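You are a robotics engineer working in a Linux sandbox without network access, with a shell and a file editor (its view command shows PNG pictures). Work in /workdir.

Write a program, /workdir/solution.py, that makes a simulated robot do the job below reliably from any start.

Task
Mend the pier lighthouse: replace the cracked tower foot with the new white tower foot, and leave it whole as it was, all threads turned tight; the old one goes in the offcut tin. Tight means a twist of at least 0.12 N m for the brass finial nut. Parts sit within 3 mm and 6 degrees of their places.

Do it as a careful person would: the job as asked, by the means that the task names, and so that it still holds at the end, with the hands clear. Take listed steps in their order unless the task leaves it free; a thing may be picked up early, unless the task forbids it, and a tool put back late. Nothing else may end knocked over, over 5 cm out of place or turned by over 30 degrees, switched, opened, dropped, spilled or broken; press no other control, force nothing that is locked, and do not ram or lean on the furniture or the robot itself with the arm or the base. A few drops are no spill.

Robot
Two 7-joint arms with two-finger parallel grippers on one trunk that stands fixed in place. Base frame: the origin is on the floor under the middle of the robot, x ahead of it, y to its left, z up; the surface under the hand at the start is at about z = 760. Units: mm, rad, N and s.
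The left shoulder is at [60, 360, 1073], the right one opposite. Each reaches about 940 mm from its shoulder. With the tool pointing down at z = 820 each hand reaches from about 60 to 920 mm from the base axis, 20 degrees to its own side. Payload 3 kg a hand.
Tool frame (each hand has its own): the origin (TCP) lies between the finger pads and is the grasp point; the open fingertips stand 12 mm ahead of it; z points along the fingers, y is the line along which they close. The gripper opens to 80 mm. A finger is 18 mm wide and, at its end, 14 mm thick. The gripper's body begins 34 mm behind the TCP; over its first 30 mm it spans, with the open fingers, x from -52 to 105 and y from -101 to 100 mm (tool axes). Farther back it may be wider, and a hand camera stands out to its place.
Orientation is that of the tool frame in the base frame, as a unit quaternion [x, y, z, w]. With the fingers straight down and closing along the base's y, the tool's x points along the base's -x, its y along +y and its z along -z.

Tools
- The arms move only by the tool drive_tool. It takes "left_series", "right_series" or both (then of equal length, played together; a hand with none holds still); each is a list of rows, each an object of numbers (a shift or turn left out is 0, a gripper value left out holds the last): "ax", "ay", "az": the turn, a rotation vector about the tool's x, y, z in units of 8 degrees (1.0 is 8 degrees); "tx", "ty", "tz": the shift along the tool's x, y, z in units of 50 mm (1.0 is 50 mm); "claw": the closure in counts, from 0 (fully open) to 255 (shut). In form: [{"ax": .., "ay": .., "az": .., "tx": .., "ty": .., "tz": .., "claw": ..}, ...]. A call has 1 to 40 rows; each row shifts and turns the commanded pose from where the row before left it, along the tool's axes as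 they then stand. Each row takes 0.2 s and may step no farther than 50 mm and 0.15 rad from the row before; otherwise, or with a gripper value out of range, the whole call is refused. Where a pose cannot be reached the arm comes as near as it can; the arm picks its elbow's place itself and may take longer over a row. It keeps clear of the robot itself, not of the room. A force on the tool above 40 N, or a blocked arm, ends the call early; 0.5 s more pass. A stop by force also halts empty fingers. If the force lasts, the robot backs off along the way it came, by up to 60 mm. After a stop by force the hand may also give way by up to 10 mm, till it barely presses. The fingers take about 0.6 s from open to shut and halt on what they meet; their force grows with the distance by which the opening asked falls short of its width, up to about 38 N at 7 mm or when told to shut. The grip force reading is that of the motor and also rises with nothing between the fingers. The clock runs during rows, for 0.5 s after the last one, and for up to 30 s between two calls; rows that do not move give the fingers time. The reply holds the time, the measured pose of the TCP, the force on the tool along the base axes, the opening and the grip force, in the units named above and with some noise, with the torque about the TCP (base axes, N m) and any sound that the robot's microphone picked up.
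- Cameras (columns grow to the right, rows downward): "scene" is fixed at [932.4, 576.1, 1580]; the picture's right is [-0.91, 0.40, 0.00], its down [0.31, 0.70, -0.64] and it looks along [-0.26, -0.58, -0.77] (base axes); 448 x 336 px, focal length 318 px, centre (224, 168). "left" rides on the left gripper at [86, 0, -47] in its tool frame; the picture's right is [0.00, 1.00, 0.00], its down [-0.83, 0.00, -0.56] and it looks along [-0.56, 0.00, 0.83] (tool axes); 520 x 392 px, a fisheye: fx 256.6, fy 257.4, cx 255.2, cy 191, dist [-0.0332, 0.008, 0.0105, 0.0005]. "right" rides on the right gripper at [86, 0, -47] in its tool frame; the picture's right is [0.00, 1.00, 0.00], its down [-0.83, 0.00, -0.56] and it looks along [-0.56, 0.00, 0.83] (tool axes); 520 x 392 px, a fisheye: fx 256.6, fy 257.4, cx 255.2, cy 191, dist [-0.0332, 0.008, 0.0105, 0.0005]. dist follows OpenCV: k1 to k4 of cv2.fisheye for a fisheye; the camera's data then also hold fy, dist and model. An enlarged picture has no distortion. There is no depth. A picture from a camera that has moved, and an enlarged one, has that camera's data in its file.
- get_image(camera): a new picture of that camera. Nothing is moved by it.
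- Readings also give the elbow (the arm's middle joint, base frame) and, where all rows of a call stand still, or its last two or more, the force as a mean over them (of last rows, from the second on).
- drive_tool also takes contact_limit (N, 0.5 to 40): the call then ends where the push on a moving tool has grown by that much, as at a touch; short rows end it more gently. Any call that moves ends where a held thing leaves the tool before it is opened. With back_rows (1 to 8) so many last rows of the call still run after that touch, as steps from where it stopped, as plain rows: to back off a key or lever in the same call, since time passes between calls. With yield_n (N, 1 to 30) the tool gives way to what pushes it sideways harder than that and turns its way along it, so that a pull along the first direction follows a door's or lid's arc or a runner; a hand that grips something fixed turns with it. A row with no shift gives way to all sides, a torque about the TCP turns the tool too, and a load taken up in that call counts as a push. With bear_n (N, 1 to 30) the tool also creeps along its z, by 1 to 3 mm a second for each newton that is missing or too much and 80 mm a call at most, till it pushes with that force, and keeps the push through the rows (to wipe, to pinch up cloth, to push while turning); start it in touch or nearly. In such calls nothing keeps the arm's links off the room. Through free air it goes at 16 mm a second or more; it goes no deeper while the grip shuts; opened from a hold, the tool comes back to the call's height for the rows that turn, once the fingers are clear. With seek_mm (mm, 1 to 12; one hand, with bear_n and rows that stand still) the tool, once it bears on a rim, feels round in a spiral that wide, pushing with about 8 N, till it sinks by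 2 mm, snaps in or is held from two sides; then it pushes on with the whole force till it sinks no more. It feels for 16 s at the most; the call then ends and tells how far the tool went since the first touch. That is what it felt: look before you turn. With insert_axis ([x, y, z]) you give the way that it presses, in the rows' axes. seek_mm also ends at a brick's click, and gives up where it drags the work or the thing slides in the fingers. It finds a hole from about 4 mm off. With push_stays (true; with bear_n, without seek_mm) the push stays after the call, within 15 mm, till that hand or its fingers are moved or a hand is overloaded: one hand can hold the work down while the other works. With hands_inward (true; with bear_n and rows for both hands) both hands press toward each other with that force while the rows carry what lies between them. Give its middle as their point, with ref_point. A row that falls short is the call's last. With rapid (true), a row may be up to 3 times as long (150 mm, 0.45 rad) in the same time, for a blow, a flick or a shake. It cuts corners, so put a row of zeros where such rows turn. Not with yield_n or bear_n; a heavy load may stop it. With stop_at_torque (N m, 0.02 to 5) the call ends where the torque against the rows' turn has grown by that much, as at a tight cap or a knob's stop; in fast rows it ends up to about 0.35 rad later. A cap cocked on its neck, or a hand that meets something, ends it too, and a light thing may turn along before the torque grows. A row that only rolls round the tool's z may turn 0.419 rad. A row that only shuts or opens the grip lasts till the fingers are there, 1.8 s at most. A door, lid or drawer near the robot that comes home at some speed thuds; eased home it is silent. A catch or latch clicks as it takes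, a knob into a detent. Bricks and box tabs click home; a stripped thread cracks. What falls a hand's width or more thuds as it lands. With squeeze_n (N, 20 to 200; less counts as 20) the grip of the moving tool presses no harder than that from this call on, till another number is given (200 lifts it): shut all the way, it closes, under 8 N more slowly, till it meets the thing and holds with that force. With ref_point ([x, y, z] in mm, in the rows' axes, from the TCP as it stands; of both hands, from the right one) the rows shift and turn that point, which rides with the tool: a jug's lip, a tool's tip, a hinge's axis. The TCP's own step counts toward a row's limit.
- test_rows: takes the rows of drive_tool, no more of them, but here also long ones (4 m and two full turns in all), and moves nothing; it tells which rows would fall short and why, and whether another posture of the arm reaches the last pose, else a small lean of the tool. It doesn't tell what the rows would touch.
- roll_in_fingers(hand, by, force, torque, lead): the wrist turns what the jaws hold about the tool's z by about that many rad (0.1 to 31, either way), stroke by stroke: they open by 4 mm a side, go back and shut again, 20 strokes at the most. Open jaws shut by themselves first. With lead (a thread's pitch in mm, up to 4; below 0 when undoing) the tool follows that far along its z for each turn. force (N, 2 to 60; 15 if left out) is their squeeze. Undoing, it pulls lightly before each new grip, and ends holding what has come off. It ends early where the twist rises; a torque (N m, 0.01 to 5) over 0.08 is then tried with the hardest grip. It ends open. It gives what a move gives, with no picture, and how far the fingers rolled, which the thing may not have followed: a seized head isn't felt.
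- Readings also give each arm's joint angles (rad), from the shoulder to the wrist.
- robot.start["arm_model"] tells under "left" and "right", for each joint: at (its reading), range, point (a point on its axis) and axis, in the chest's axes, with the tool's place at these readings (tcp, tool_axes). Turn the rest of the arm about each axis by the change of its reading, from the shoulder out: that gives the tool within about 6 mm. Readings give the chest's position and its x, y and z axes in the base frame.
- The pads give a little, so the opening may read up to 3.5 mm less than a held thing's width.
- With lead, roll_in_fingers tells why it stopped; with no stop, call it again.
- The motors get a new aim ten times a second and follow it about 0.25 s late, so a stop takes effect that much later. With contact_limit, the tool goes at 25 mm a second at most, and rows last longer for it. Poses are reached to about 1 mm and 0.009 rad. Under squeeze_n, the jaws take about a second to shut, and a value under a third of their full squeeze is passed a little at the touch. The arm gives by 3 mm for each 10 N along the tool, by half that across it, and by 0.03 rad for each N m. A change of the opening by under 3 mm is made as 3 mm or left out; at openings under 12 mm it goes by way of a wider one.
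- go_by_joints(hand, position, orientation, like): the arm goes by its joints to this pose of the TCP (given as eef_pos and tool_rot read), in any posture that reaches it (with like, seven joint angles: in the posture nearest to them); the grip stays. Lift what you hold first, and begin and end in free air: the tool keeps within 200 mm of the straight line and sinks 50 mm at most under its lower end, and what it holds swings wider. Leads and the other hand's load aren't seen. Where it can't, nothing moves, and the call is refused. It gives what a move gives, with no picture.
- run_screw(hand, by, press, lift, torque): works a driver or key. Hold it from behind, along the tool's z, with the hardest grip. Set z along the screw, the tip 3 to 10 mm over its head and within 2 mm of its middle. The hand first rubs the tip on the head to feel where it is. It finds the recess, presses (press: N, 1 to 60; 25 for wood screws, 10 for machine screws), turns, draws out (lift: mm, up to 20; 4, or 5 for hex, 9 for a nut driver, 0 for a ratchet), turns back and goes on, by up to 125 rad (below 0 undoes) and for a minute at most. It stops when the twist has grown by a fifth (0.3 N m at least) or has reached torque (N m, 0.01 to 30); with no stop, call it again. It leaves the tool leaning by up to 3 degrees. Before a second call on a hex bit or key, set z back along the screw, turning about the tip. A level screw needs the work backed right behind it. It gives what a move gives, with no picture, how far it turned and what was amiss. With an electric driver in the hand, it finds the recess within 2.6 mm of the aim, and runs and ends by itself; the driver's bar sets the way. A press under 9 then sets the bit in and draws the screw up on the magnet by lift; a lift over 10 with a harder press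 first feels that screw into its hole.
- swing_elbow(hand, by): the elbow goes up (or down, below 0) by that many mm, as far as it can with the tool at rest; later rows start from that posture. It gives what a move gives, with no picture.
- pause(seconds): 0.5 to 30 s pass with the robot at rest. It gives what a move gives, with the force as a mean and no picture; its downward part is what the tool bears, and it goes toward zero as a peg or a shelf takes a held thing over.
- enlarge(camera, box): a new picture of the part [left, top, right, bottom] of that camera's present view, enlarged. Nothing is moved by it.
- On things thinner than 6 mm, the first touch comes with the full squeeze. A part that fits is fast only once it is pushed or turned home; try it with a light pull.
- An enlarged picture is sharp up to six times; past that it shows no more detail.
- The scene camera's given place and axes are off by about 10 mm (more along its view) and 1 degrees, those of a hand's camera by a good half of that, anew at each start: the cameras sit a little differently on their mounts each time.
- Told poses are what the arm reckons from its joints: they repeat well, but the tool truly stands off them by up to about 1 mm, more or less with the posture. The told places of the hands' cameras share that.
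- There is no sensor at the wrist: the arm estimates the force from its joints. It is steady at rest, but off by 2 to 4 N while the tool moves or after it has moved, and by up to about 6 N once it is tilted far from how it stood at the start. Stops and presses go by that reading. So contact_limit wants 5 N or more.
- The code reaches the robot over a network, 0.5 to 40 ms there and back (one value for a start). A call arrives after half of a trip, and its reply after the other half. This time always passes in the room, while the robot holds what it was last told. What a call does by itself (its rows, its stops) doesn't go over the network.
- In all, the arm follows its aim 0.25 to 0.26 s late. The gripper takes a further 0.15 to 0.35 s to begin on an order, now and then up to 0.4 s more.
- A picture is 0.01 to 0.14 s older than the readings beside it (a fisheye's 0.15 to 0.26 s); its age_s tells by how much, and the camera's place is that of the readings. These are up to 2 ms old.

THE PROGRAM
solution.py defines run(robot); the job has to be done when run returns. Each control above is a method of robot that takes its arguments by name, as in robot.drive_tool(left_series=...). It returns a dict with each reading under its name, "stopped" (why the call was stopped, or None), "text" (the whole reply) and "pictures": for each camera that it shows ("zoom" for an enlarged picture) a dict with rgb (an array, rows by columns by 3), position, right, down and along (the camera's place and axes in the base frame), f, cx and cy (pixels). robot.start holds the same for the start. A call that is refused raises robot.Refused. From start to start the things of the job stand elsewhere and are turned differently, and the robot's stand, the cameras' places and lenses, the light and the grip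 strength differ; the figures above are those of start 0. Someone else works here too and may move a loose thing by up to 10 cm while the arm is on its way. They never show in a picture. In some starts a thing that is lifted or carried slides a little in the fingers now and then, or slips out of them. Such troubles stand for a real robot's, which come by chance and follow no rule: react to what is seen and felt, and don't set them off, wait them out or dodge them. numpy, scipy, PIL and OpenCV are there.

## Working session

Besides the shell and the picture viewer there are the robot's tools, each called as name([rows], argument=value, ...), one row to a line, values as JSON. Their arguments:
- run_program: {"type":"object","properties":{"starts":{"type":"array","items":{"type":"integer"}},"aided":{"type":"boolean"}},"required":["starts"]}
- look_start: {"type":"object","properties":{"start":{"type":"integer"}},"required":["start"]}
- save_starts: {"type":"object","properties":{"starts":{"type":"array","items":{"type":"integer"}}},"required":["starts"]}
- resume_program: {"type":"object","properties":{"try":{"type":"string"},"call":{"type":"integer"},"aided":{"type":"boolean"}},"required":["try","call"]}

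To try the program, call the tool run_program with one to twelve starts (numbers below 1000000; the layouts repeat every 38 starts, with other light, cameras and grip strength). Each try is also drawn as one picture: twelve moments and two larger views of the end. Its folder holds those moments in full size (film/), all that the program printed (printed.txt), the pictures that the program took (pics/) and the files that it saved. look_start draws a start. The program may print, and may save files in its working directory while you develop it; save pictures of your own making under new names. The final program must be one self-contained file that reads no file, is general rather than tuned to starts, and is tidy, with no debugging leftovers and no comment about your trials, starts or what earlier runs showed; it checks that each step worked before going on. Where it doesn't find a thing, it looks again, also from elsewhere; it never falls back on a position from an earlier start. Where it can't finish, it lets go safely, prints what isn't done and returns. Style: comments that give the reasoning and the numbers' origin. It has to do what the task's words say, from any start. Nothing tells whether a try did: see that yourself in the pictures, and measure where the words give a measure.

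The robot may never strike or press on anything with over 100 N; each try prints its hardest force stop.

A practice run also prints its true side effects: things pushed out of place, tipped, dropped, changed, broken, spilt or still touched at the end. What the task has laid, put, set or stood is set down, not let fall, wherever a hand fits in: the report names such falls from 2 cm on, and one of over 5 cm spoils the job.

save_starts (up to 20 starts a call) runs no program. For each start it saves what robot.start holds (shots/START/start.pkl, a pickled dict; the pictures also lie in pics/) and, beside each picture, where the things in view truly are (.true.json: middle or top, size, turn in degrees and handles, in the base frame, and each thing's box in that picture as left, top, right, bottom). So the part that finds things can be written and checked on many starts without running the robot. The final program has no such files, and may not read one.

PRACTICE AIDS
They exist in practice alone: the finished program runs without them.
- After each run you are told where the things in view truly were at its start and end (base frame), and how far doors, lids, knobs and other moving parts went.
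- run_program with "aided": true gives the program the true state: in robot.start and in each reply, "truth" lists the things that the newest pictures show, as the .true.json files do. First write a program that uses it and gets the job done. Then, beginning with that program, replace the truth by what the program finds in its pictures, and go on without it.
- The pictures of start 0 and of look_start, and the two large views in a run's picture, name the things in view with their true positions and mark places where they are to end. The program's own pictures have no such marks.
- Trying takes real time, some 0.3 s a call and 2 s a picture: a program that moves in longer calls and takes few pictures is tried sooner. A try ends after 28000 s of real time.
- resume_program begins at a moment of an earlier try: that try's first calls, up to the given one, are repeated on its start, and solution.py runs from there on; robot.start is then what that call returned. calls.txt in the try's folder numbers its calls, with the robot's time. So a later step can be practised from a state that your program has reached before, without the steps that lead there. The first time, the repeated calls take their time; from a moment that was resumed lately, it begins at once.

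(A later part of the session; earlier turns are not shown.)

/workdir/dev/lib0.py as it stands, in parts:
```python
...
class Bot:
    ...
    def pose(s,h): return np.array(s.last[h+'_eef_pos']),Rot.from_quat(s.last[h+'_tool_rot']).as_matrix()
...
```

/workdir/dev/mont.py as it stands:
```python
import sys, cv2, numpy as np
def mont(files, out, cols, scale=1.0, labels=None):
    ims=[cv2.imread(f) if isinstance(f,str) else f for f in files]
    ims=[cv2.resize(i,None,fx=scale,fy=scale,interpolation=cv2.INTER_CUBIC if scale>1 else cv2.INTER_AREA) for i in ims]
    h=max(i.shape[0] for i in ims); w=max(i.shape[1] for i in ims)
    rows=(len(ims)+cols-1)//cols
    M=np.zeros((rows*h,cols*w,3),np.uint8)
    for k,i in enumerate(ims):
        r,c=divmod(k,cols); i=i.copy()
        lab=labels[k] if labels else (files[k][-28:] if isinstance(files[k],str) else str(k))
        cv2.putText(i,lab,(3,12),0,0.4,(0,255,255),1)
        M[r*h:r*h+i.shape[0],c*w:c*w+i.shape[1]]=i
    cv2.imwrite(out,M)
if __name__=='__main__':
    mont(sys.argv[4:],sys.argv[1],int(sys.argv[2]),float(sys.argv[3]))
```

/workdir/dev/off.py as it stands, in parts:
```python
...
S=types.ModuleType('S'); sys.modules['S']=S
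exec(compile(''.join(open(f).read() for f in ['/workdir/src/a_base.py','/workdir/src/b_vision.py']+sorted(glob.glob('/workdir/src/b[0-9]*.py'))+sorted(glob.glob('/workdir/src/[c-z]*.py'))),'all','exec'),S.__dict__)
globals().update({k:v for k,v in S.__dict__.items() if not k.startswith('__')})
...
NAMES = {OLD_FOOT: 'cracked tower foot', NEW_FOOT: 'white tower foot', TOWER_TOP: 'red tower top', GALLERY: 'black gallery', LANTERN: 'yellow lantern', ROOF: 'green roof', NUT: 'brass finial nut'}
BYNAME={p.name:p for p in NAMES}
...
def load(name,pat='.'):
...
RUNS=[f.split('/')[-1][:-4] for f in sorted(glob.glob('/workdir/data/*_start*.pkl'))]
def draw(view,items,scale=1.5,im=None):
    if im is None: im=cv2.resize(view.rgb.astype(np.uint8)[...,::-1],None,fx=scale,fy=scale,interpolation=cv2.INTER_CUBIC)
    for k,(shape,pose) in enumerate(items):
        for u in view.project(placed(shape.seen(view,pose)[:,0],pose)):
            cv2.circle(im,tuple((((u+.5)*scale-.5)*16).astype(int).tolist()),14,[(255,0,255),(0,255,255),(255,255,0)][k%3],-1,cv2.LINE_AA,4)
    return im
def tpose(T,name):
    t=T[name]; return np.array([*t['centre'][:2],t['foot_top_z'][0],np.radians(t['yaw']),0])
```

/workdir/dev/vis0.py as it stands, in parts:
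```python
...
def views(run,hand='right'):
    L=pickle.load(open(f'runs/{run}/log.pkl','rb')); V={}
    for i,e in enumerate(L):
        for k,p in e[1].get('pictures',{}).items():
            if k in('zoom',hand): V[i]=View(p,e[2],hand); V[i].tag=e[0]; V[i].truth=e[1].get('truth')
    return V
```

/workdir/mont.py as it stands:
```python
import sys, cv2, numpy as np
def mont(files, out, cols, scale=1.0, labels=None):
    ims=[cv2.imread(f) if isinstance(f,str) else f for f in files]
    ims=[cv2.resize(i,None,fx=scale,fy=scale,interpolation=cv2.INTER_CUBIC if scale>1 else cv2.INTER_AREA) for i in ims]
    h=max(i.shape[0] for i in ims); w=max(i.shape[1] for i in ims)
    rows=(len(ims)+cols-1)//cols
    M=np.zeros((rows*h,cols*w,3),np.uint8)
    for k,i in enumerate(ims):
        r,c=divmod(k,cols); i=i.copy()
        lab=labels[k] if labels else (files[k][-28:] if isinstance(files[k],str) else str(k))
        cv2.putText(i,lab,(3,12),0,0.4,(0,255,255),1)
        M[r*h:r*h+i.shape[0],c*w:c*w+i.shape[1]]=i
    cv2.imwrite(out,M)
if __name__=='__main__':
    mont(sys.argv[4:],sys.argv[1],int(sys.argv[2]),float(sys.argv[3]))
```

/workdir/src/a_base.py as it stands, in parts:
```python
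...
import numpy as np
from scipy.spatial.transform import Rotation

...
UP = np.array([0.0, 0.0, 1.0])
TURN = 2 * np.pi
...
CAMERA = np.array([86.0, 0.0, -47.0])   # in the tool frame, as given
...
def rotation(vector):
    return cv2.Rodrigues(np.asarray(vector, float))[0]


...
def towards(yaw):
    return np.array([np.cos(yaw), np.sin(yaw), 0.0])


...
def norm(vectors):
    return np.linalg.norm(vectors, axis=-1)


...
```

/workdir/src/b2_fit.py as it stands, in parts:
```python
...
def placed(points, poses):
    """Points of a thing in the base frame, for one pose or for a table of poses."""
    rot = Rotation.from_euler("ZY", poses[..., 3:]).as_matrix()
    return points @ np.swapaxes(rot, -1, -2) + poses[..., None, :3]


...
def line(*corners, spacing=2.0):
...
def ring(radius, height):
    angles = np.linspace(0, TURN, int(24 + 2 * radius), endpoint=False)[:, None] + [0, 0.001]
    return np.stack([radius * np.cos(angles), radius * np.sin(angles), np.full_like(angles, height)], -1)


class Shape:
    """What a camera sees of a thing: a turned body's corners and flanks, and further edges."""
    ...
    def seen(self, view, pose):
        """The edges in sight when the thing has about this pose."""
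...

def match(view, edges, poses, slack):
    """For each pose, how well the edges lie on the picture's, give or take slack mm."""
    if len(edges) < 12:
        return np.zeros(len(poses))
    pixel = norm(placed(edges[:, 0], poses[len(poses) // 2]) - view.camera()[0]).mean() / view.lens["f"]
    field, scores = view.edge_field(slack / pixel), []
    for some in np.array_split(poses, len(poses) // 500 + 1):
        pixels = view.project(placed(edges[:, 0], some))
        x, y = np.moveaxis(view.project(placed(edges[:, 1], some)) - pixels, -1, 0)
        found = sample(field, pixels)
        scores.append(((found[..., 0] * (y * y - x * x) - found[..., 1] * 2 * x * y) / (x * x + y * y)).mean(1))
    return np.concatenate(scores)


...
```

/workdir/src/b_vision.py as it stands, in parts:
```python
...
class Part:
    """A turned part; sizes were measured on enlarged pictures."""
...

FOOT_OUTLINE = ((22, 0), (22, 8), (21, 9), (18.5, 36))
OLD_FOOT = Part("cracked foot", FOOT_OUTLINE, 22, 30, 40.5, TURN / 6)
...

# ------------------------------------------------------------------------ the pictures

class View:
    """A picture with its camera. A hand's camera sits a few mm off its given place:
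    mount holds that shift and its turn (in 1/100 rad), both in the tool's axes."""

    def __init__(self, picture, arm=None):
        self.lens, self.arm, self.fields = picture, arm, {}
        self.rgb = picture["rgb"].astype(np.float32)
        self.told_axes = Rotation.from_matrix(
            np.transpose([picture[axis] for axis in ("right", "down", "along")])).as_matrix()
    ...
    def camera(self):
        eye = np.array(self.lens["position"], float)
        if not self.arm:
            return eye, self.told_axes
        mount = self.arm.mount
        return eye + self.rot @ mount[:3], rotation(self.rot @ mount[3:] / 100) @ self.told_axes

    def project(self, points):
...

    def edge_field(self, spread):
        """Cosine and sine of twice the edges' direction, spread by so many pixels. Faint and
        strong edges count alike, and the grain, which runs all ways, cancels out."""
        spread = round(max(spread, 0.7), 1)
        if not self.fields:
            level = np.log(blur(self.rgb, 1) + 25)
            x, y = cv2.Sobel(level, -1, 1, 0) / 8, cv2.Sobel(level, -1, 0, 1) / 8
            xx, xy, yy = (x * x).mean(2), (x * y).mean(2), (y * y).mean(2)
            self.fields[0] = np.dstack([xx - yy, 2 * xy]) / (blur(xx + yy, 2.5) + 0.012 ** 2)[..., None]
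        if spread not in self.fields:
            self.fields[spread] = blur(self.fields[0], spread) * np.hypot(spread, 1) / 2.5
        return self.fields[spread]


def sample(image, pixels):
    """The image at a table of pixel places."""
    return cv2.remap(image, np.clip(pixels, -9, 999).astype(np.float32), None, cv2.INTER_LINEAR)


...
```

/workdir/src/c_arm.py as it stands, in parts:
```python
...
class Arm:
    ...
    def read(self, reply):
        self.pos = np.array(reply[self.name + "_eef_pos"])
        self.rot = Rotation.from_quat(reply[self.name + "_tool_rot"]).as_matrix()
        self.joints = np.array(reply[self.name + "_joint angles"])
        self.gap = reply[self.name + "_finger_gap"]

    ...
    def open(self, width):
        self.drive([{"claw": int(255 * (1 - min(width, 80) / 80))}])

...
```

```bash
cd /workdir && python3 - <<'E'
p='/workdir/src/b_vision.py'; s=open(p).read()
a=s.index('FOOT_OUTLINE ='); b=s.index('# ------------------------------------------------------------------------ the pictures')
s=s[:a]+'''FOOT_OUTLINE = ((22, 0), (22, 8.5), (21.3, 8.5), (18.6, 36))
OLD_FOOT = Part("cracked foot", FOOT_OUTLINE, 22, 30, 40.5, TURN / 6)
NEW_FOOT = Part("new foot", FOOT_OUTLINE, 22, 30, 40.5, TURN / 6)
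TOWER_TOP = Part("red tower top", ((18.5, 0), (16, 30)), 58, 24, 33.5, TURN / 24)
GALLERY = Part("gallery", ((23, 0), (23, 9)), 88, 15.5, 45, TURN / 16)
LANTERN = Part("lantern", ((13, 0), (13, 8), (13, 24)), 97, 23, 25, TURN / 8)
ROOF = Part("roof", ((17, 0), (17, 8), (8.2, 15)), 121, 15.5, 33, TURN / 24)
NUT = Part("finial nut", ((10, 0), (10, 11), (3, 15), (1.3, 20)), 136, 13.5, 19, TURN / 20, 0.0)


'''+s[b:]
s=s.replace('''        mount = self.arm.mount
        return eye + self.rot @ mount[:3], rotation(self.rot @ mount[3:] / 100) @ self.told_axes''','''        mount, axes = self.arm.mount, self.told_axes
        if MODE[0]: eye = self.pos + self.rot @ CAMERA
        if MODE[1]: axes = self.rot @ CAMERA_AXES
        return eye + self.rot @ mount[:3], rotation(self.rot @ mount[3:] / 100) @ axes''')
s=s.replace("class View:","MODE=[1,0]\nCAMERA_AXES = Rotation.from_matrix(np.transpose([[0,1,0],[-.827,0,-.562],[-.562,0,.827]])).as_matrix()\nclass View:")
open(p,'w').write(s)
E
cat > src/b3_shapes.py <<'E'
BORE = 3.0
TIP = 145       # the rod's tip over the table
PIER_EDGES = [line((65, 32, 8), (-65, 32, 8), (-65, -32, 8), (65, -32, 8), (65, 32, 8), spacing=3),
              line(*[29 * towards(corner * TURN / 8) + 22 * UP for corner in range(9)], spacing=3),
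              *[line((25 * end, 11, 21), (62 * end, 11, 21), (62 * end, -11, 21), (25 * end, -11, 21), spacing=3)
                for end in (-1, 1)]]


def stacked(parts):
    return [(radius, part.seat + height) for part in parts for radius, height in part.outline]


def part_shape(part):
    rings = [(BORE, 0)] + [(BORE, part.height)] * (part is not NUT) + [(22.4, 14.6)] * (part is GALLERY)
    return Shape(part.outline, [ring(*corner) for corner in rings])


def tower_shape(parts):
    return Shape(stacked([part for part in parts if part is not NUT]), cover=stacked(parts))


def pier_shape(parts):
    return Shape(edges=PIER_EDGES, cover=stacked(parts))


def calibrate(arm, views, pose, things):
    """Find how the camera truly sits on the hand, from several views of a thing that stands
    still. Each of its shapes comes with the marks on it that a fit places well."""
    for span, coarse in ((12, 1.5), (1, 0.75), (1, 0.75)):
        sightings = []
        for shape, marks in things:
            for view in views:
                found, _ = fit(view, shape, pose, (span, span, 0, span / 100 * (len(marks) > 1), 0), coarse)
                sightings.append((view, np.array(marks), view.project(placed(np.array(marks), found))))

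        def misses(values):
            arm.mount, pose[[0, 1, 3]] = values[:6], values[6:]
            angles = [(view.project(placed(marks, pose)) - pixels).ravel() / view.lens["f"]
                      for view, marks, pixels in sightings]
            # A fit is good to about 1 mrad, the given mount to 6 mm and 1/100 rad.
            return np.r_[np.concatenate(angles) * 1000, values[:6] / [6, 6, 6, 1, 1, 1]]

        left = misses(least_squares(misses, np.r_[arm.mount, pose[[0, 1, 3]]], loss="soft_l1", x_scale="jac").x)
    return left


E
sed -i 's/^from scipy.spatial.transform/from scipy.optimize import least_squares\nfrom scipy.spatial.transform/' src/a_base.py
cat > dev/c1.py <<'E'
from off import *
ALL=[OLD_FOOT,TOWER_TOP,GALLERY,LANTERN,ROOF,NUT]
M={}
S.MODE[:]=[int(c) for c in sys.argv[1]]
for name in RUNS[:int(sys.argv[2])]:
    arms,V=load(name,'^calib$'); t=time.time()
    tp=tpose(V[0].T,'model pier'); pose=tp+[2,-2,0,0.03,0]
    things=[(Shape(stacked(ALL[3:])),[(0,0,135)]),(pier_shape(ALL),[(40,0,15),(-40,0,15)])]
    r=calibrate(arms['right'],V,pose,things); M[name]=arms['right'].mount
    print(name,arms['right'].mount,'err',(pose-tp)[[0,1,3]]*[1,1,57],'rms %.2f max %.2f'%(r[:-6].std(),abs(r[:-6]).max()),'%.1fs'%(time.time()-t))
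pickle.dump(M,open('data/mounts.pkl','wb'))
mont([draw(v,[(Shape(stacked(ALL)),pose),(pier_shape(ALL),pose)]) for v in V[:2]],'v/a.png',2,1)
E
python3 dev/c1.py 00 5; python3 dev/c1.py 11 5; python3 dev/c1.py 10 15
```

```text
014_start0 [ 1.01 -1.61 -4.9  -0.4   0.58  0.11] err [-0.32  0.8   0.12] rms 2.55 max 7.29 0.8s
014_start22 [-3.04 -1.53  1.25  0.25 -1.02  0.17] err [0.22 0.94 0.35] rms 1.97 max 6.59 0.6s
014_start6 [-0.83  6.47 -0.72  1.05  0.66 -0.09] err [-0.81  0.17  1.17] rms 2.68 max 9.57 0.6s
015_start100 [-1.8  -7.61 -2.89 -0.12  0.3   0.13] err [-0.12  0.18 -0.18] rms 1.97 max 6.19 0.6s
015_start101 [-5.03  4.2  -7.38  0.11 -0.05 -0.02] err [0.14 0.06 1.33] rms 6.10 max 20.80 0.7s
014_start0 [ 0.24 -1.49 -4.68 -0.45  0.71  0.09] err [-0.28  0.32 -0.02] rms 2.73 max 8.49 0.7s
014_start22 [-3.29 -1.44  1.2   0.34 -1.06  0.04] err [0.37 0.16 0.36] rms 1.46 max 4.80 0.6s
014_start6 [-2.29  4.15  0.66 -1.05  0.72 -0.07] err [-0.09 -0.26 -0.36] rms 3.63 max 14.41 0.6s
015_start100 [-1.75 -7.6  -3.73 -0.06  0.35  0.1 ] err [0.27 0.04 0.  ] rms 2.61 max 7.53 0.6s
015_start101 [-3.8   0.87 -8.17 -0.88 -0.54 -0.02] err [ 0.11 -0.75  2.52] rms 4.97 max 14.17 0.6s
014_start0 [ 0.7  -1.72 -5.09 -0.42  0.62  0.1 ] err [-0.07  0.13  0.07] rms 2.58 max 7.47 0.7s
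014_start22 [-3.38 -1.55  1.45  0.25 -1.03  0.12] err [0.23 0.25 0.32] rms 1.37 max 4.56 0.6s
014_start6 [-0.91  6.35 -0.67  0.84  0.55 -0.15] err [-0.03 -0.1   1.37] rms 3.01 max 11.59 0.6s
015_start100 [-2.85 -7.63 -2.51 -0.16  0.52  0.1 ] err [ 0.48  0.04 -0.19] rms 1.79 max 5.51 0.6s
015_start101 [-5.88  3.47 -6.27  0.5   0.03 -0.12] err [ 1.05 -0.66  2.76] rms 5.83 max 16.74 0.6s
015_start102 [-1.27  1.86 -1.42  0.9   0.86 -0.11] err [-0.72  1.39 -0.7 ] rms 2.41 max 8.87 0.6s
015_start103 [ 5.21 -2.19  1.17 -0.45 -0.36  0.07] err [-0.41 -0.72 -0.69] rms 2.55 max 6.11 0.6s
015_start104 [ 5.45  1.74  3.08 -0.55 -0.9  -0.04] err [ 1.6  -0.77 -0.29] rms 1.70 max 4.24 0.6s
015_start105 [-11.65   7.48 -13.61   1.38  10.7   -0.16] err [-0.17  0.7  -0.48] rms 7.37 max 32.62 0.7s
015_start106 [3.57 0.72 1.19 0.69 0.   0.  ] err [-0.    0.11  0.51] rms 1.58 max 2.64 0.6s
015_start107 [ 3.67 -5.19 -0.63 -0.59  0.44  0.  ] err [-1.25 -0.01  0.33] rms 2.52 max 5.62 0.6s
015_start108 [-4.79 -2.99  1.57 -0.41 -0.54  0.01] err [ 0.12 -0.64 -1.35] rms 2.76 max 8.41 0.6s
015_start113 [ 1.74  5.98  0.72  0.3   0.07 -0.05] err [ 0.91  0.08 -0.34] rms 2.83 max 9.78 0.6s
015_start114 [-4.1   1.19 -0.65  0.26  0.31  0.01] err [-0.76  0.75 -0.3 ] rms 1.36 max 3.70 0.6s
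015_start131 [ 7.11 -0.84 -2.5  -2.46  0.76  0.04] err [-0.13  0.39 -0.49] rms 2.42 max 7.19 0.6s
```

View /workdir/v/a.png

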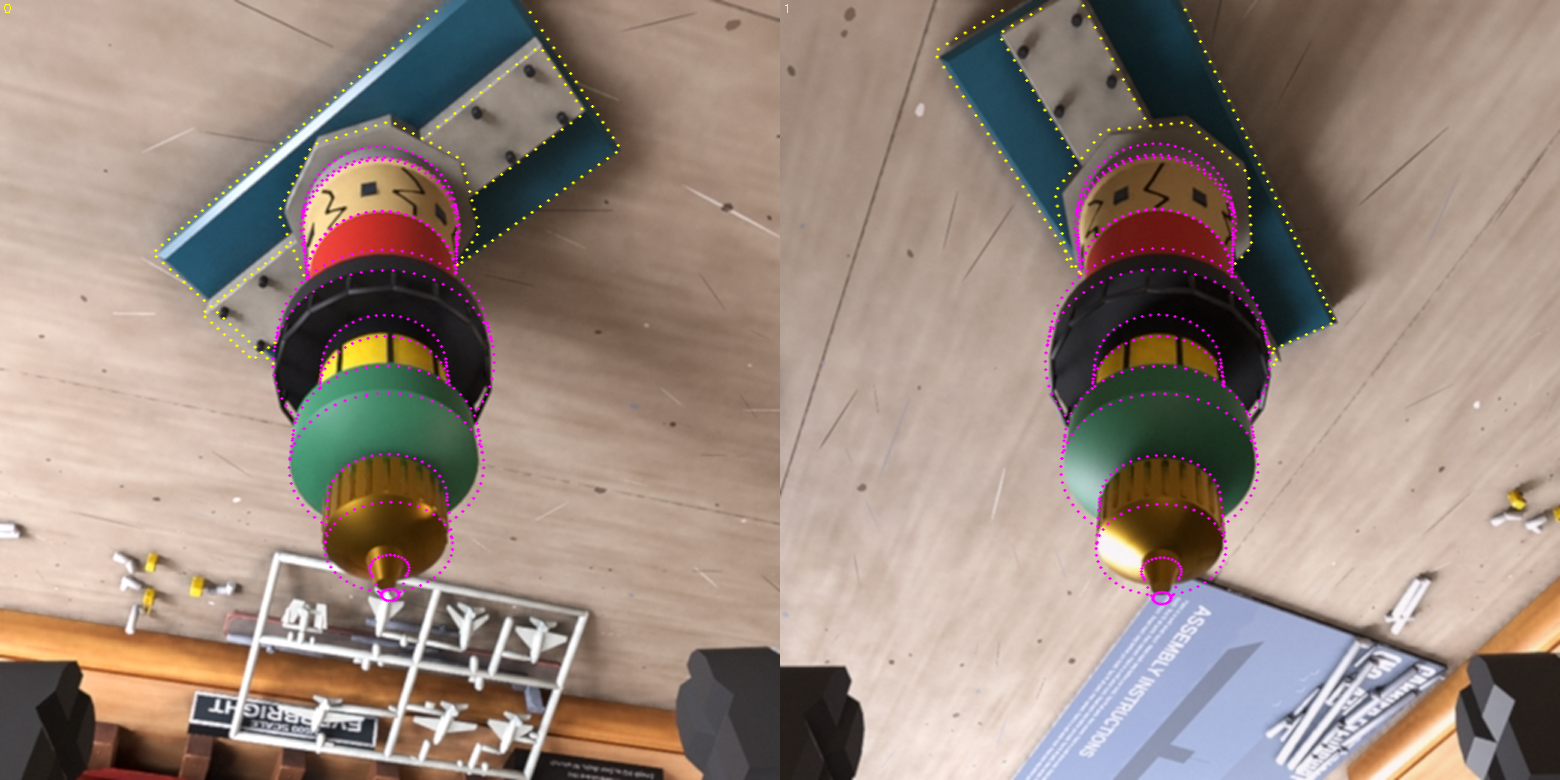

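```bash
cd /workdir && python3 - <<'E'
p='/workdir/src/b2_fit.py'; s=open(p).read()
a=s.index('def match(')
s=s[:a]+'''def drawn(view, edges, poses):
    """Where the edges fall in the picture, and their normals there."""
    pixels = view.project(placed(edges[:, 0], poses))
    along = view.project(placed(edges[:, 1], poses)) - pixels
    return pixels, along[..., ::-1] * [1, -1] / (norm(along)[..., None] + 1e-12)


def response(field, pixels, normals):
    """How clearly the picture has edges with these normals at these places."""
    found, (x, y) = sample(field, pixels), np.moveaxis(normals, -1, 0)
    return found[..., 0] * (x * x - y * y) + found[..., 1] * 2 * x * y


def match(view, shape, poses, slack):
    """For poses alike, how well the shape's edges lie on the picture's, give or take slack mm."""
    middle = poses[len(poses) // 2]
    edges = shape.seen(view, middle)
    if len(edges) < 12:
        return np.zeros(len(poses))
    field = view.edge_field(slack / view.pixel_size(middle[:3]))
    return np.concatenate([response(field, *drawn(view, edges, some)).mean(1)
                           for some in np.array_split(poses, len(poses) // 500 + 1)])


def around(pose, spans, steps):
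    """A grid of poses up to spans away."""
    ranges = [np.arange(-(span // step), span // step + 1) * step for span, step in zip(spans, steps)]
    return pose + np.stack(np.meshgrid(*ranges, indexing="ij"), -1).reshape(-1, 5)


def search(view, shape, pose, spans, step):
    """The best pose on a grid of this step; a turn counts by the way of a point 40 mm out."""
    poses = around(pose, spans, [step, step, step, step / 40, step / 40])
    return poses[match(view, shape, poses, 0.7 * step).argmax()]


def polish(views, shape, pose, doubt, slack=1.2, mount_doubt=np.zeros(6)):
    """Draw a shape onto the nearest edges of the pictures by least squares, with ever less slack.
    Doubt says how far each figure of the pose, or of the camera's mount, may be off."""
    arm, doubt = views[0].arm, np.diag(np.r_[doubt, mount_doubt])
    first, ways = np.r_[pose, arm.mount], doubt[doubt.any(1)]
    shares = np.zeros(len(ways))

    def adopt(some):
        values = first + some @ ways
        arm.mount = values[5:]
        return values[:5]

    for width in np.geomspace(slack, 0.25, 16):
        stiffness, pull = np.eye(len(ways)), -shares
        for view in views:
            pose = adopt(shares)
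            edges = shape.seen(view, pose)
            if len(edges) < 12:
                continue
            pixels, normals = drawn(view, edges, pose)
            steps = np.linspace(-2.5, 2.5, 31)[:, None]
            offsets = steps * max(width / view.pixel_size(pose[:3]), 1.2)
            weights = response(view.edge_field(0), pixels + offsets[..., None] * normals, normals)
            weights = weights.clip(0) ** 2 * np.exp(-steps ** 2 / 2) / 15
            slopes = np.array([((drawn(view, edges, adopt(shares + nudge))[0] - pixels) * normals).sum(1) * 1000
                               for nudge in np.eye(len(ways)) / 1000])
            stiffness += slopes * weights.sum(0) @ slopes.T
            pull = pull + slopes @ (weights * offsets).sum(0)
        shares = shares + np.linalg.solve(stiffness, pull)
    return adopt(shares)


def fit(view, shape, pose, spans, step=1.5):
    """The pose within about spans of the given one that matches best, and how well it does."""
    pose = polish([view], shape, search(view, shape, pose, spans, step), spans, step)
    return pose, match(view, shape, pose[None], 0.3)[0]


'''
open(p,'w').write(s)
p='/workdir/src/b_vision.py'; s=open(p).read()
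s=s.replace('''    def edge_field(''','''    def pixel_size(self, point):
        return norm(point - self.camera()[0]) / self.lens["f"]

    def edge_field(''')
s=s.replace("spread = round(max(spread, 0.7), 1)","spread = round(spread, 1)")
open(p,'w').write(s)
p='/workdir/src/b3_shapes.py'; s=open(p).read()
a=s.index('def tower_shape')
s=s[:a]+'''def tower_shape(parts):
    """The pier with these parts on its rod."""
    rings = [ring(RAILING[0], GALLERY.seat + RAILING[1])] * (GALLERY in parts)
    return Shape(stacked([part for part in parts if part is not NUT]), PIER_EDGES + rings, stacked(parts))


def calibrate(views, shape, pose):
    """Find how the camera truly sits on the hand, from views of a thing that stands still.
    The camera's shift turns with the hand and the thing's place doesn't, which tells them apart."""
    found = [search(view, shape, pose, (18, 18, 12, 0, 0), 2)[:3] - pose[:3] for view in views]
    causes = np.vstack([np.c_[-view.rot, np.eye(3)[:, :2]] for view in views])
    shifts = np.linalg.lstsq(causes, np.ravel(found), rcond=None)[0]
    views[0].arm.mount[:3] += shifts[:3]
    pose = pose + [*shifts[3:], 0, 0, 0]
    for slack in (3, 1):
        pose = polish(views, shape, pose, (5, 5, 0, 0.1, 0), slack, (5, 5, 5, 1, 1, 1))
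    return pose


'''
s=s.replace("[(22.4, 14.6)]","[RAILING]").replace("TIP = 145","RAILING = (22.4, 14.6)\nTIP = 145")
open(p,'w').write(s)
E
cat > dev/c1.py <<'E'
from off import *
ALL=[OLD_FOOT,TOWER_TOP,GALLERY,LANTERN,ROOF,NUT]
M={}
S.MODE[:]=[int(c) for c in sys.argv[1]]
for name in RUNS[:int(sys.argv[2])]:
    arms,V=load(name,'^calib$'); t=time.time()
    tp=tpose(V[0].T,'model pier'); pose=tp+[2,-2,0,0.03,0]
    pose=calibrate(V,tower_shape(ALL),pose); M[name]=arms['right'].mount,pose
    print(name,arms['right'].mount,'err',(pose-tp)[[0,1,3]]*[1,1,57],np.array([match(v,tower_shape(ALL),pose[None],.3)[0] for v in V]),'%.1fs'%(time.time()-t))
pickle.dump(M,open('data/mounts.pkl','wb'))
mont([draw(v,[(tower_shape(ALL),pose),(part_shape(NUT),pose+[0,0,136,0,0])]) for v in V[:2]],'v/a.png',2,1)
E
python3 dev/c1.py 10 15
```

```text
014_start0 [ 2.51 -0.78 -8.91  0.44  0.7   0.13] err [-0.08  0.14  0.44] [0.55 0.54 0.55 0.54] 1.9s
014_start22 [-5.55 -0.77  2.97  0.33 -0.34  0.93] err [ 0.23  0.23 -0.03] [0.53 0.55 0.53 0.51] 1.8s
014_start6 [ 2.19  4.9  -6.34 -0.07  0.5  -0.82] err [-0.18 -0.27  0.72] [0.52 0.53 0.57 0.55] 1.9s
015_start100 [ 1.03 -6.3  -8.83  0.86  0.22  0.62] err [0.59 0.02 0.2 ] [0.49 0.51 0.46 0.47] 1.9s
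015_start101 [-16.17   5.68  17.99  -0.11  -1.19   4.57] err [ 0.13 -0.06 -2.04] [0.54 0.54 0.54 0.51] 1.9s
015_start102 [ 0.7   2.68 -2.78  1.12  0.24  0.39] err [-0.56  1.24 -0.99] [0.52 0.54 0.49 0.51] 1.9s
015_start103 [ 2.41 -4.03  2.74 -0.47  0.59 -1.93] err [-0.43 -0.58  0.48] [0.56 0.57 0.59 0.51] 1.9s
015_start104 [ 3.21  3.8   4.7  -0.4  -0.18  2.07] err [ 1.53 -0.85 -1.3 ] [0.53 0.56 0.5  0.54] 1.9s
015_start105 [ 12.88   5.8  -10.07  -0.57   0.8    2.89] err [-0.23  0.95 -2.33] [0.47 0.48 0.53 0.51] 1.9s
015_start106 [ 4.2   1.28  0.94  0.34 -0.27  0.97] err [-0.02  0.18 -0.11] [0.52 0.57 0.54 0.5 ] 1.9s
015_start107 [ 4.04 -6.59 -2.31 -0.27  0.92 -1.9 ] err [-1.3  -0.1   1.58] [0.55 0.58 0.52 0.55] 1.9s
015_start108 [-2.16 -2.73 -3.61  0.3  -0.41 -0.48] err [ 0.07 -0.66 -0.07] [0.53 0.55 0.57 0.54] 1.9s
015_start113 [-0.95  9.82  2.98  0.09  0.63  4.83] err [ 0.73  0.07 -3.09] [0.57 0.57 0.6  0.53] 1.9s
015_start114 [-5.58  0.9   0.36  0.32  0.7  -0.36] err [-0.85  0.87 -0.07] [0.52 0.51 0.52 0.52] 1.9s
015_start131 [ 9.39  7.07 -6.2  -1.82  0.42  7.49] err [-0.03  0.49 -4.37] [0.51 0.49 0.53 0.53] 1.9s
```

```bash
cd /workdir && cat > dev/geo.py <<'E'
from off import *
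import scipy.sparse as sp
S.MODE[:]=[int(c) for c in sys.argv[1]]
G=dict(f_r0=22,f_h1=8.5,f_r2=21.3,f_r3=18.6,r_r0=18.5,r_r1=16,g_r=22.8,g_h=9,g_rr=22.4,g_rh=14.6,l_r=12.8,l_h=8,o_r=16.8,o_h=8,o_r2=3.3,n_r=9.7,n_h=11,n_r2=2.5,n_h2=15.2,n_r3=1.3,bore=3,
 p_l=64.5,p_w=31.5,p_h=7,p_o=30,w_l=62,w_w=11.5,w_h=21,s_f=22,s_r=58,s_g=88,s_l=97,s_o=121,s_n=136,n_H=20)
keys=list(G); g=np.array([G[k] for k in keys],float)+np.random.RandomState(0).uniform(.001,.01,len(keys)); g0=g.copy()
ORDER=['foot','red','gallery','lantern','roof','nut']
def shapes(g,kind,arg):
    d=type('d',(),dict(zip(keys,g)))
    O=dict(foot=((d.f_r0,0),(d.f_r0,d.f_h1),(d.f_r3,d.s_r-d.s_f)),red=((d.r_r0,0),(d.r_r1,d.s_g-d.s_r)),gallery=((d.g_r,0),(d.g_r,d.g_h)),lantern=((d.l_r,0),(d.l_r,d.l_h),(d.l_r,d.s_o-d.s_l)),
      roof=((d.o_r,0),(d.o_r,d.o_h),(d.o_r2,d.s_n-d.s_o)),nut=((d.n_r,0),(d.n_r,d.n_h),(d.n_r2,d.n_h2),(d.n_r3,d.n_H)))
    seat=dict(zip(ORDER,[d.s_f,d.s_r,d.s_g,d.s_l,d.s_o,d.s_n]))
    if kind=='part':
        return Shape(O[arg],[ring(d.bore,O[arg][-1][1])]*(arg not in('nut','roof'))+[ring(d.g_rr,d.g_rh)]*(arg=='gallery'))
    E=[line((d.p_l,d.p_w,d.p_h),(-d.p_l,d.p_w,d.p_h),(-d.p_l,-d.p_w,d.p_h),(d.p_l,-d.p_w,d.p_h),(d.p_l,d.p_w,d.p_h),spacing=3),line(*[d.p_o*towards(c*TURN/8)+d.s_f*UP for c in range(9)],spacing=3)]+[line((26*e,d.w_w,d.w_h),(d.w_l*e,d.w_w,d.w_h),(d.w_l*e,-d.w_w,d.w_h),(26*e,-d.w_w,d.w_h),spacing=3) for e in(-1,1)]
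    return Shape([(r,seat[p]+h) for p in ORDER[:arg] for r,h in O[p]],E+[ring(d.g_rr,d.s_g+d.g_rh)]*(arg>2))
def alledges(shape,view,pose):
    h,s=shape.hidden,view.shows; m={}
    def hid(p,e): m['h']=h(p,e); return np.zeros(len(p),bool)
    def sh(p): m['s']=s(p); return np.ones(len(p),bool)
    if m is not None: shape.hidden,view.shows=hid,sh
    e=shape.seen(view,pose); del view.shows; return e,~m['h']&m['s']
def rawedges(shape,view,pose):
    shape.hidden=lambda p,e:np.zeros(len(p),bool); view.shows=lambda p:np.ones(len(p),bool); e=shape.seen(view,pose); del view.shows; return e
key=lambda t:[o for o in ORDER if o in t][0]
R=[]
for name in RUNS[2:12:1]:
    arms,V=load(name,'^calib$|^far$|^undo0$|^top|^table|^held'); a=arms['right']
    C=[v for v in V if v.tag in('calib','far') or (v.tag=='undo0' and name>'015')]
    pose=calibrate(C,shapes(g,'t',6),tpose(C[0].T,'model pier')); groups=[[C,'t',6,pose,[0,1,3]]]
    for v in V:
        if v.tag.startswith('top'):
            n=ORDER.index(key(v.tag))+1; groups.append([[v],'t',n,fit(v,shapes(g,'t',n),tpose(v.T,'model pier'),(3,3,0,.05,0))[0],[0,1,3]])
        elif v.tag.startswith('table') and v.arm is a:
            p=BYNAME[v.tag[6:]]; q,sc=fit(v,shapes(g,'part',key(v.tag)),tpose(v.T,NAMES[p]),(3,3,0,0,0))
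            groups.append([[v],'part',key(v.tag),q,[0,1]])
    R.append((name,a,groups))
for it,width in enumerate([.8,.6,.5,.4,.3,.3,.25,.25,.25,.25,.2,.2]):
    ng=len(g); Hg=np.eye(ng)/1.0; bg=-(g-g0)/1.0; store=[]; tot=[]
    for name,a,groups in R:
        n=6+sum(len(q[4]) for q in groups); H=np.zeros((ng+n,ng+n)); b=np.zeros(ng+n); o=ng+6
        for views,kind,arg,pose,free in groups:
            for v in views:
                e,m=alledges(shapes(g,kind,arg),v,pose); px,nn=drawn(v,e[m],pose)
                if m.sum()<12: continue
                st=np.linspace(-2.5,2.5,31)[:,None]; of=st*max(width/v.pixel_size(pose[:3]),1.2)
                w=response(v.edge_field(0),px+of[...,None]*nn,nn).clip(0)**2*np.exp(-st**2/2)/15
                J=np.zeros((ng+n,m.sum()))
                for i in range(ng):
                    e2=rawedges(shapes(g+np.eye(ng)[i]*1e-5,kind,arg),v,pose)
                    if len(e2)==len(e): J[i]=((v.project(placed(e2[m][:,0],pose))-px)*nn).sum(1)*1e5
                for i in range(6):
                    a.mount[i]+=1e-4; J[ng+i]=((v.project(placed(e[m][:,0],pose))-px)*nn).sum(1)*1e4; a.mount[i]-=1e-4
                for k,i in enumerate(free): J[o+k]=((v.project(placed(e[m][:,0],pose+np.eye(5)[i]*1e-5))-px)*nn).sum(1)*1e5
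                H+=J*w.sum(0)@J.T; b+=J@(w*of).sum(0)*1.5; tot.append(w.sum(0).mean())
            o+=len(free)
        pr=np.r_[1/np.array([5,5,5,1,1,1.])**2,np.ones(n-6)*1e-3]; Hl=H[ng:,ng:]+np.diag(pr); bl=b[ng:]-pr*np.r_[a.mount,np.zeros(n-6)]; K=np.linalg.solve(Hl,np.c_[H[ng:,:ng],bl])
        Hg+=H[:ng,:ng]-H[:ng,ng:]@K[:,:-1]; bg+=b[:ng]-H[:ng,ng:]@K[:,-1]; store.append(K)
    dg=np.linalg.solve(Hg,bg); g+=dg
    for (name,a,groups),K in zip(R,store):
        d=K[:,-1]-K[:,:-1]@dg; a.mount+=d[:6]; o=6
        for q in groups: q[3][q[4]]+=d[o:o+len(q[4])]; o+=len(q[4])
    print(it,'%.4f'%np.mean(tot),'%.3f'%abs(dg).max(),flush=True)
print({k:round(float(x),2) for k,x in zip(keys,g)})
for name,a,groups in R:
    E=np.array([q[3][:2]-tpose(q[0][0].T,'model pier' if q[1]=='t' else NAMES[BYNAME[q[0][0].tag[6:]]])[:2] for q in groups]); print(name,a.mount,E.mean(0),E.std(0))
name,a,groups=R[7]
mont([draw(q[0][k],[(shapes(g,q[1],q[2]),q[3])]) for q,k in ((groups[0],1),(groups[0],-1),(groups[1],0),(groups[5],0))],'v/a.png',2,1)
E
time python3 dev/geo.py 10
```

```text
0 1.1679 1.595
1 1.4688 0.603
2 1.6300 0.298
3 1.7786 0.126
4 1.9027 0.095
5 1.9084 0.083
6 1.9352 0.071
7 1.9365 0.050
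8 1.9368 0.039
9 1.9368 0.032
10 1.9381 0.034
11 1.9378 0.027
{'f_r0': 21.99, 'f_h1': 8.38, 'f_r2': 21.31, 'f_r3': 18.51, 'r_r0': 18.41, 'r_r1': 15.83, 'g_r': 22.93, 'g_h': 7.01, 'g_rr': 22.48, 'g_rh': 13.0, 'l_r': 13.04, 'l_h': 7.37, 'o_r': 17.02, 'o_h': 7.9, 'o_r2': 2.86, 'n_r': 10.0, 'n_h': 9.22, 'n_r2': 2.88, 'n_h2': 13.15, 'n_r3': 1.44, 'bore': 2.83, 'p_l': 65.24, 'p_w': 32.03, 'p_h': 9.12, 'p_o': 28.34, 'w_l': 63.18, 'w_w': 11.19, 'w_h': 20.69, 's_f': 21.79, 's_r': 58.41, 's_g': 89.93, 's_l': 97.2, 's_o': 121.02, 's_n': 137.68, 'n_H': 18.28}
014_start6 [ 2.03  6.1  -5.9  -0.06  0.39  0.53] [-0.75  0.16] [0.6  0.62]
015_start100 [ 0.43 -6.46 -8.24  0.89  0.38  0.29] [ 0.22 -0.07] [0.47 0.63]
015_start101 [-15.91   2.19  18.08  -0.21  -1.26  -0.27] [ 0.17 -0.05] [0. 0.]
015_start102 [ 0.54  1.4  -2.35  0.95  0.19 -0.82] [-0.73  0.8 ] [0.17 0.26]
015_start103 [ 2.73 -3.3   2.97 -0.55  0.35 -0.98] [-0.25  0.14] [0.49 0.88]
015_start104 [ 3.68  1.27  5.08 -0.5  -0.53 -0.61] [ 0.86 -0.8 ] [0.48 0.43]
015_start105 [13.05  2.53 -9.37 -0.6   0.58 -0.42] [0.23 0.67] [0.83 0.64]
015_start106 [ 4.24  1.31  1.49  0.31 -0.47  1.02] [-0.04  0.11] [0.3  0.46]
015_start107 [ 4.14 -5.45 -1.91 -0.55  0.79 -0.22] [-0.46  0.06] [0.68 0.44]
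015_start108 [-2.37 -2.5  -3.34  0.34 -0.39 -0.24] [ 0.1  -0.74] [0.33 0.59]
real	1m39.306s
user	2m34.196s
sys	0m3.553s
```

View /workdir/v/a.png

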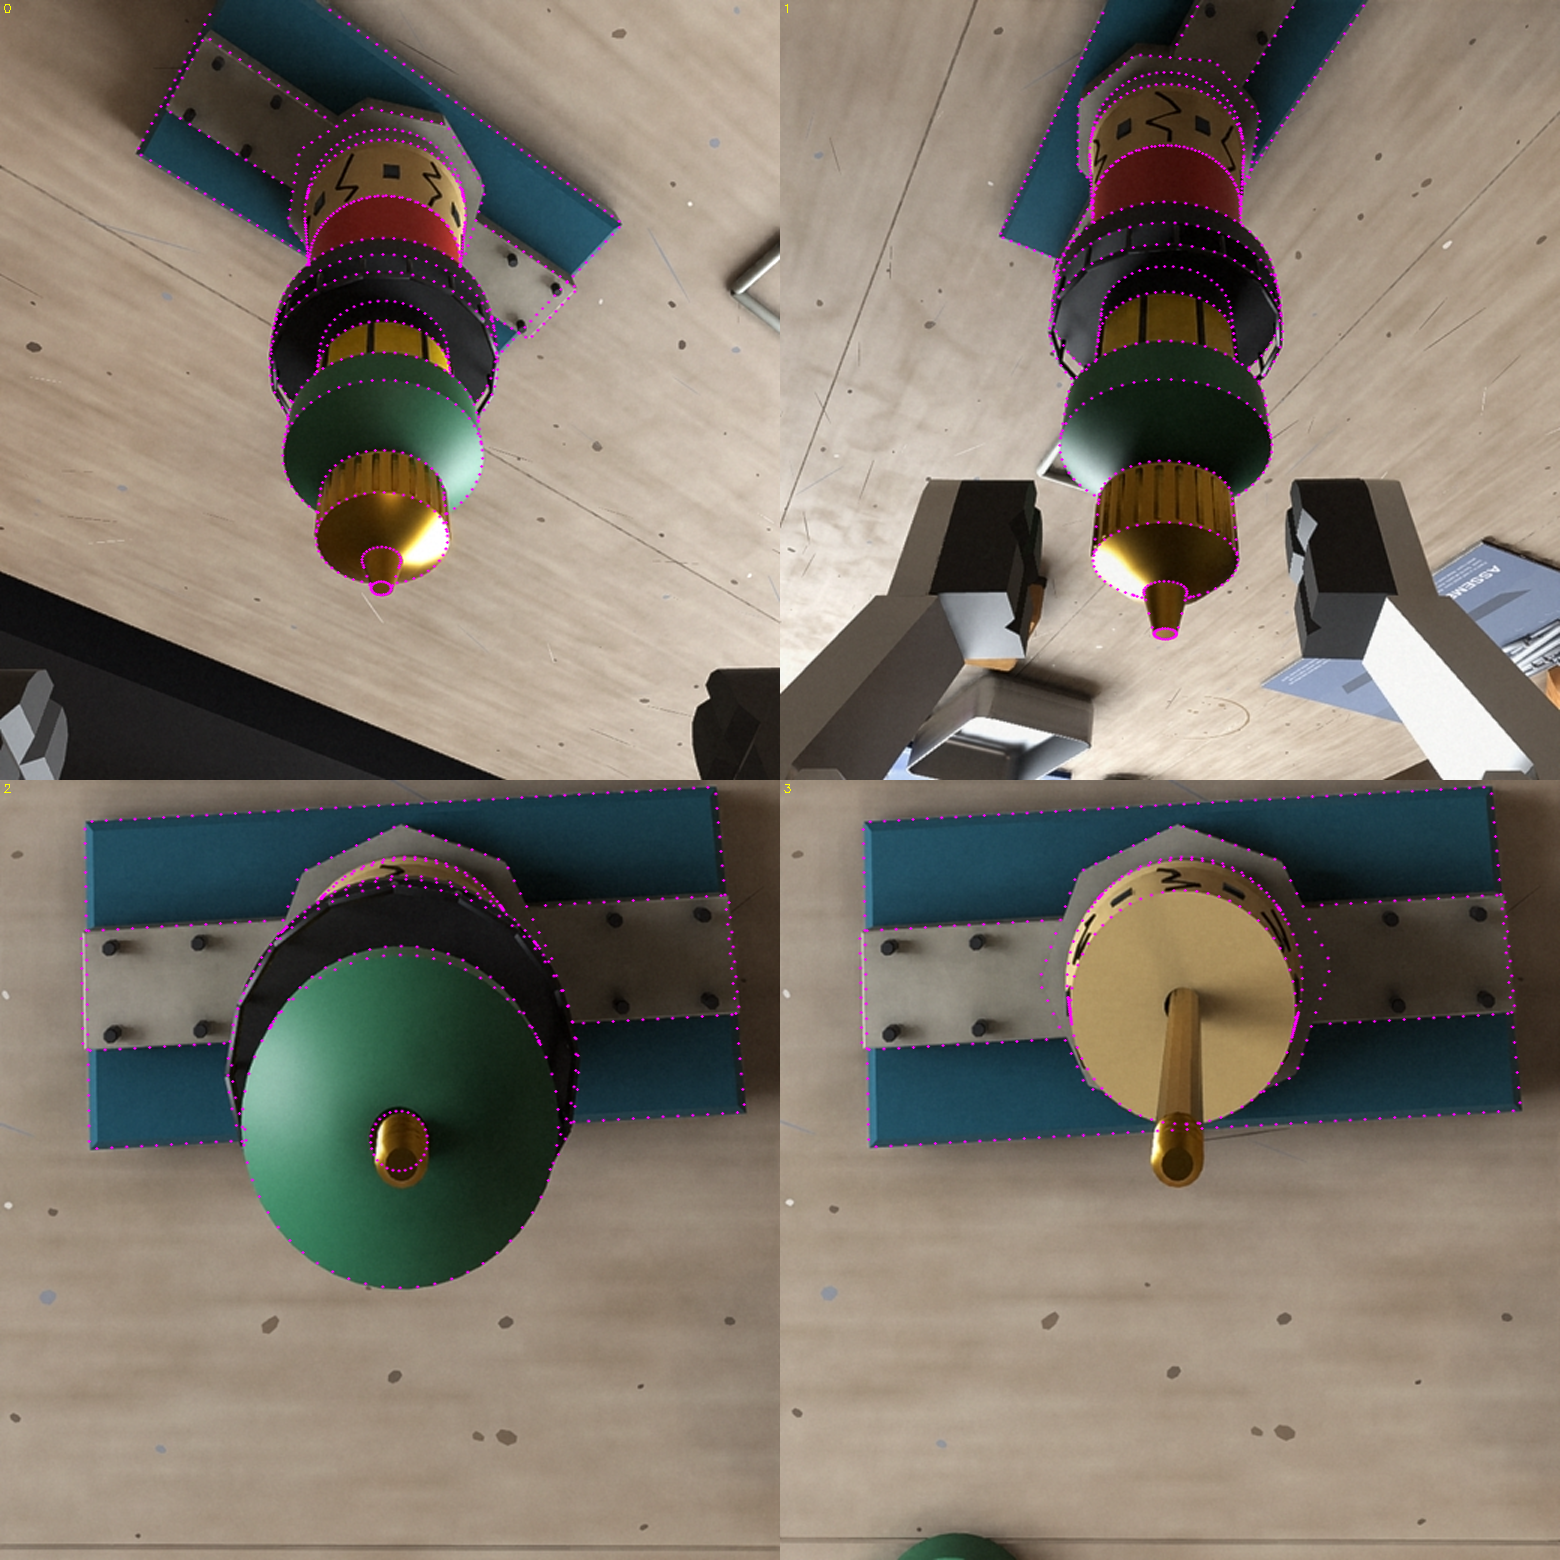

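```bash
cd /workdir && python3 - <<'E'
p='/workdir/src/b_vision.py'; s=open(p).read()
a=s.index('FOOT_OUTLINE ='); b=s.index('# ------------------------------------------------------------------------ the pictures')
s=s[:a]+'''FOOT_OUTLINE = ((22, 0), (22, 8.3), (18.5, 36))
OLD_FOOT = Part("cracked foot", FOOT_OUTLINE, 22, 30, 40.5, TURN / 6)
NEW_FOOT = Part("new foot", FOOT_OUTLINE, 22, 30, 40.5, TURN / 6)
TOWER_TOP = Part("red tower top", ((18.4, 0), (16, 30)), 58, 24, 33.5, TURN / 24)
GALLERY = Part("gallery", ((20, 0), (23, 2), (23, 9)), 88, 15.5, 45, TURN / 16)
LANTERN = Part("lantern", ((13, 0), (13, 7.6), (13, 24)), 97, 23, 25, TURN / 8)
ROOF = Part("roof", ((17, 0), (17, 8), (3, 15)), 121, 15.5, 33, TURN / 24)
NUT = Part("finial nut", ((8, 0), (10, 1.7), (10, 11), (2.9, 15), (1.4, 20)), 136, 13.5, 19, TURN / 20, 0.0)


'''+s[b:]
open(p,'w').write(s)
p='/workdir/src/b3_shapes.py'; s=open(p).read()
s=s.replace("(22.4, 14.6)","(22.5, 15)").replace(", 8)",", 9)").replace("29 * towards","28.3 * towards").replace("62 * end","63 * end").replace("BORE = 3.0","BORE = 2.9")
open(p,'w').write(s)
E
cat > dev/c2.py <<'E'
from off import *
ALL=[OLD_FOOT,TOWER_TOP,GALLERY,LANTERN,ROOF,NUT]
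for name in ['015_start101','015_start105','015_start100','015_start106']:
  for fs in (.96,.98,.99,1,1.01,1.02,1.04):
    arms,V=load(name,'^calib$|^far$|^undo0'); t=time.time()
    for v in V: v.lens=dict(v.lens,f=v.lens['f']*fs)
    tp=tpose(V[0].T,'model pier'); pose=tp+[2,-2,0,0.03,0]
    pose=calibrate(V,tower_shape(ALL),pose)
    print(name,fs,arms['right'].mount,'err',(pose-tp)[[0,1,3]]*[1,1,57],np.mean([match(v,tower_shape(ALL),pose[None],.2)[0] for v in V]).round(3))
E
python3 dev/c2.py
```

```text
015_start101 0.96 [-22.75   1.37  19.66  -0.14   0.6   -1.45] err [ 0.24 -0.11  1.01] 0.282
015_start101 0.98 [-17.01   1.96  20.31  -0.26  -1.6   -0.52] err [ 0.19 -0.06  0.82] 0.56
015_start101 0.99 [-16.42   2.05  19.06  -0.24  -1.41  -0.41] err [ 0.19 -0.06  0.78] 0.578
015_start101 1 [-15.85   2.16  17.89  -0.22  -1.24  -0.27] err [ 0.19 -0.06  0.71] 0.588
015_start101 1.01 [-15.29   2.29  16.72  -0.21  -1.08  -0.11] err [ 0.19 -0.06  0.61] 0.586
015_start101 1.02 [-14.71   2.43  15.49  -0.19  -0.9    0.07] err [ 0.19 -0.06  0.51] 0.571
015_start101 1.04 [-13.51   2.73  12.75  -0.15  -0.53   0.39] err [ 0.19 -0.05  0.34] 0.529
015_start105 0.96 [ 8.99  2.34 -3.37 -0.59  0.57 -0.67] err [-0.33  0.92 -0.21] 0.475
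015_start105 0.98 [11.04  2.35 -6.58 -0.54  0.64 -0.71] err [-0.34  0.92 -0.2 ] 0.511
015_start105 0.99 [12.08  2.36 -8.16 -0.53  0.66 -0.71] err [-0.34  0.92 -0.2 ] 0.524
015_start105 1 [13.12  2.36 -9.74 -0.53  0.68 -0.71] err [-0.34  0.91 -0.21] 0.532
015_start105 1.01 [ 14.17   2.36 -11.35  -0.53   0.7   -0.7 ] err [-0.34  0.92 -0.22] 0.535
015_start105 1.02 [ 15.22   2.35 -13.02  -0.53   0.74  -0.69] err [-0.34  0.92 -0.24] 0.532
015_start105 1.04 [ 17.33   2.33 -16.53  -0.53   0.84  -0.69] err [-0.33  0.95 -0.26] 0.515
015_start100 0.96 [-2.76 -6.33 -2.11  0.94 -0.09  0.42] err [ 0.61 -0.08  0.33] 0.46
015_start100 0.98 [-0.91 -6.38 -5.32  0.96  0.06  0.29] err [ 0.6  -0.07  0.44] 0.496
015_start100 0.99 [ 0.   -6.42 -6.91  0.96  0.14  0.25] err [ 0.6  -0.06  0.47] 0.509
015_start100 1 [ 0.91 -6.47 -8.51  0.93  0.22  0.21] err [ 0.59 -0.06  0.5 ] 0.516
015_start100 1.01 [  1.81  -6.54 -10.12   0.9    0.31   0.19] err [ 0.59 -0.05  0.52] 0.517
015_start100 1.02 [  2.71  -6.61 -11.77   0.87   0.4    0.16] err [ 0.59 -0.04  0.54] 0.513
015_start100 1.04 [  4.48  -6.74 -15.16   0.81   0.62   0.11] err [ 0.59 -0.02  0.58] 0.494
015_start106 0.96 [ 0.69  1.17  7.33  0.27 -0.72  0.98] err [-0.03  0.16 -0.17] 0.55
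015_start106 0.98 [ 2.61  1.19  4.11  0.29 -0.59  0.92] err [-0.04  0.16 -0.14] 0.599
015_start106 0.99 [ 3.55  1.2   2.65  0.31 -0.54  0.89] err [-0.04  0.17 -0.11] 0.617
015_start106 1 [ 4.48  1.2   1.22  0.32 -0.5   0.86] err [-0.04  0.17 -0.08] 0.623
015_start106 1.01 [ 5.42  1.18 -0.24  0.33 -0.45  0.83] err [-0.04  0.18 -0.04] 0.619
015_start106 1.02 [ 6.37  1.16 -1.79  0.33 -0.4   0.79] err [-0.05  0.19 -0.01] 0.605
015_start106 1.04 [ 8.31  1.13 -5.08  0.36 -0.27  0.69] err [-0.06  0.22  0.1 ] 0.566
```

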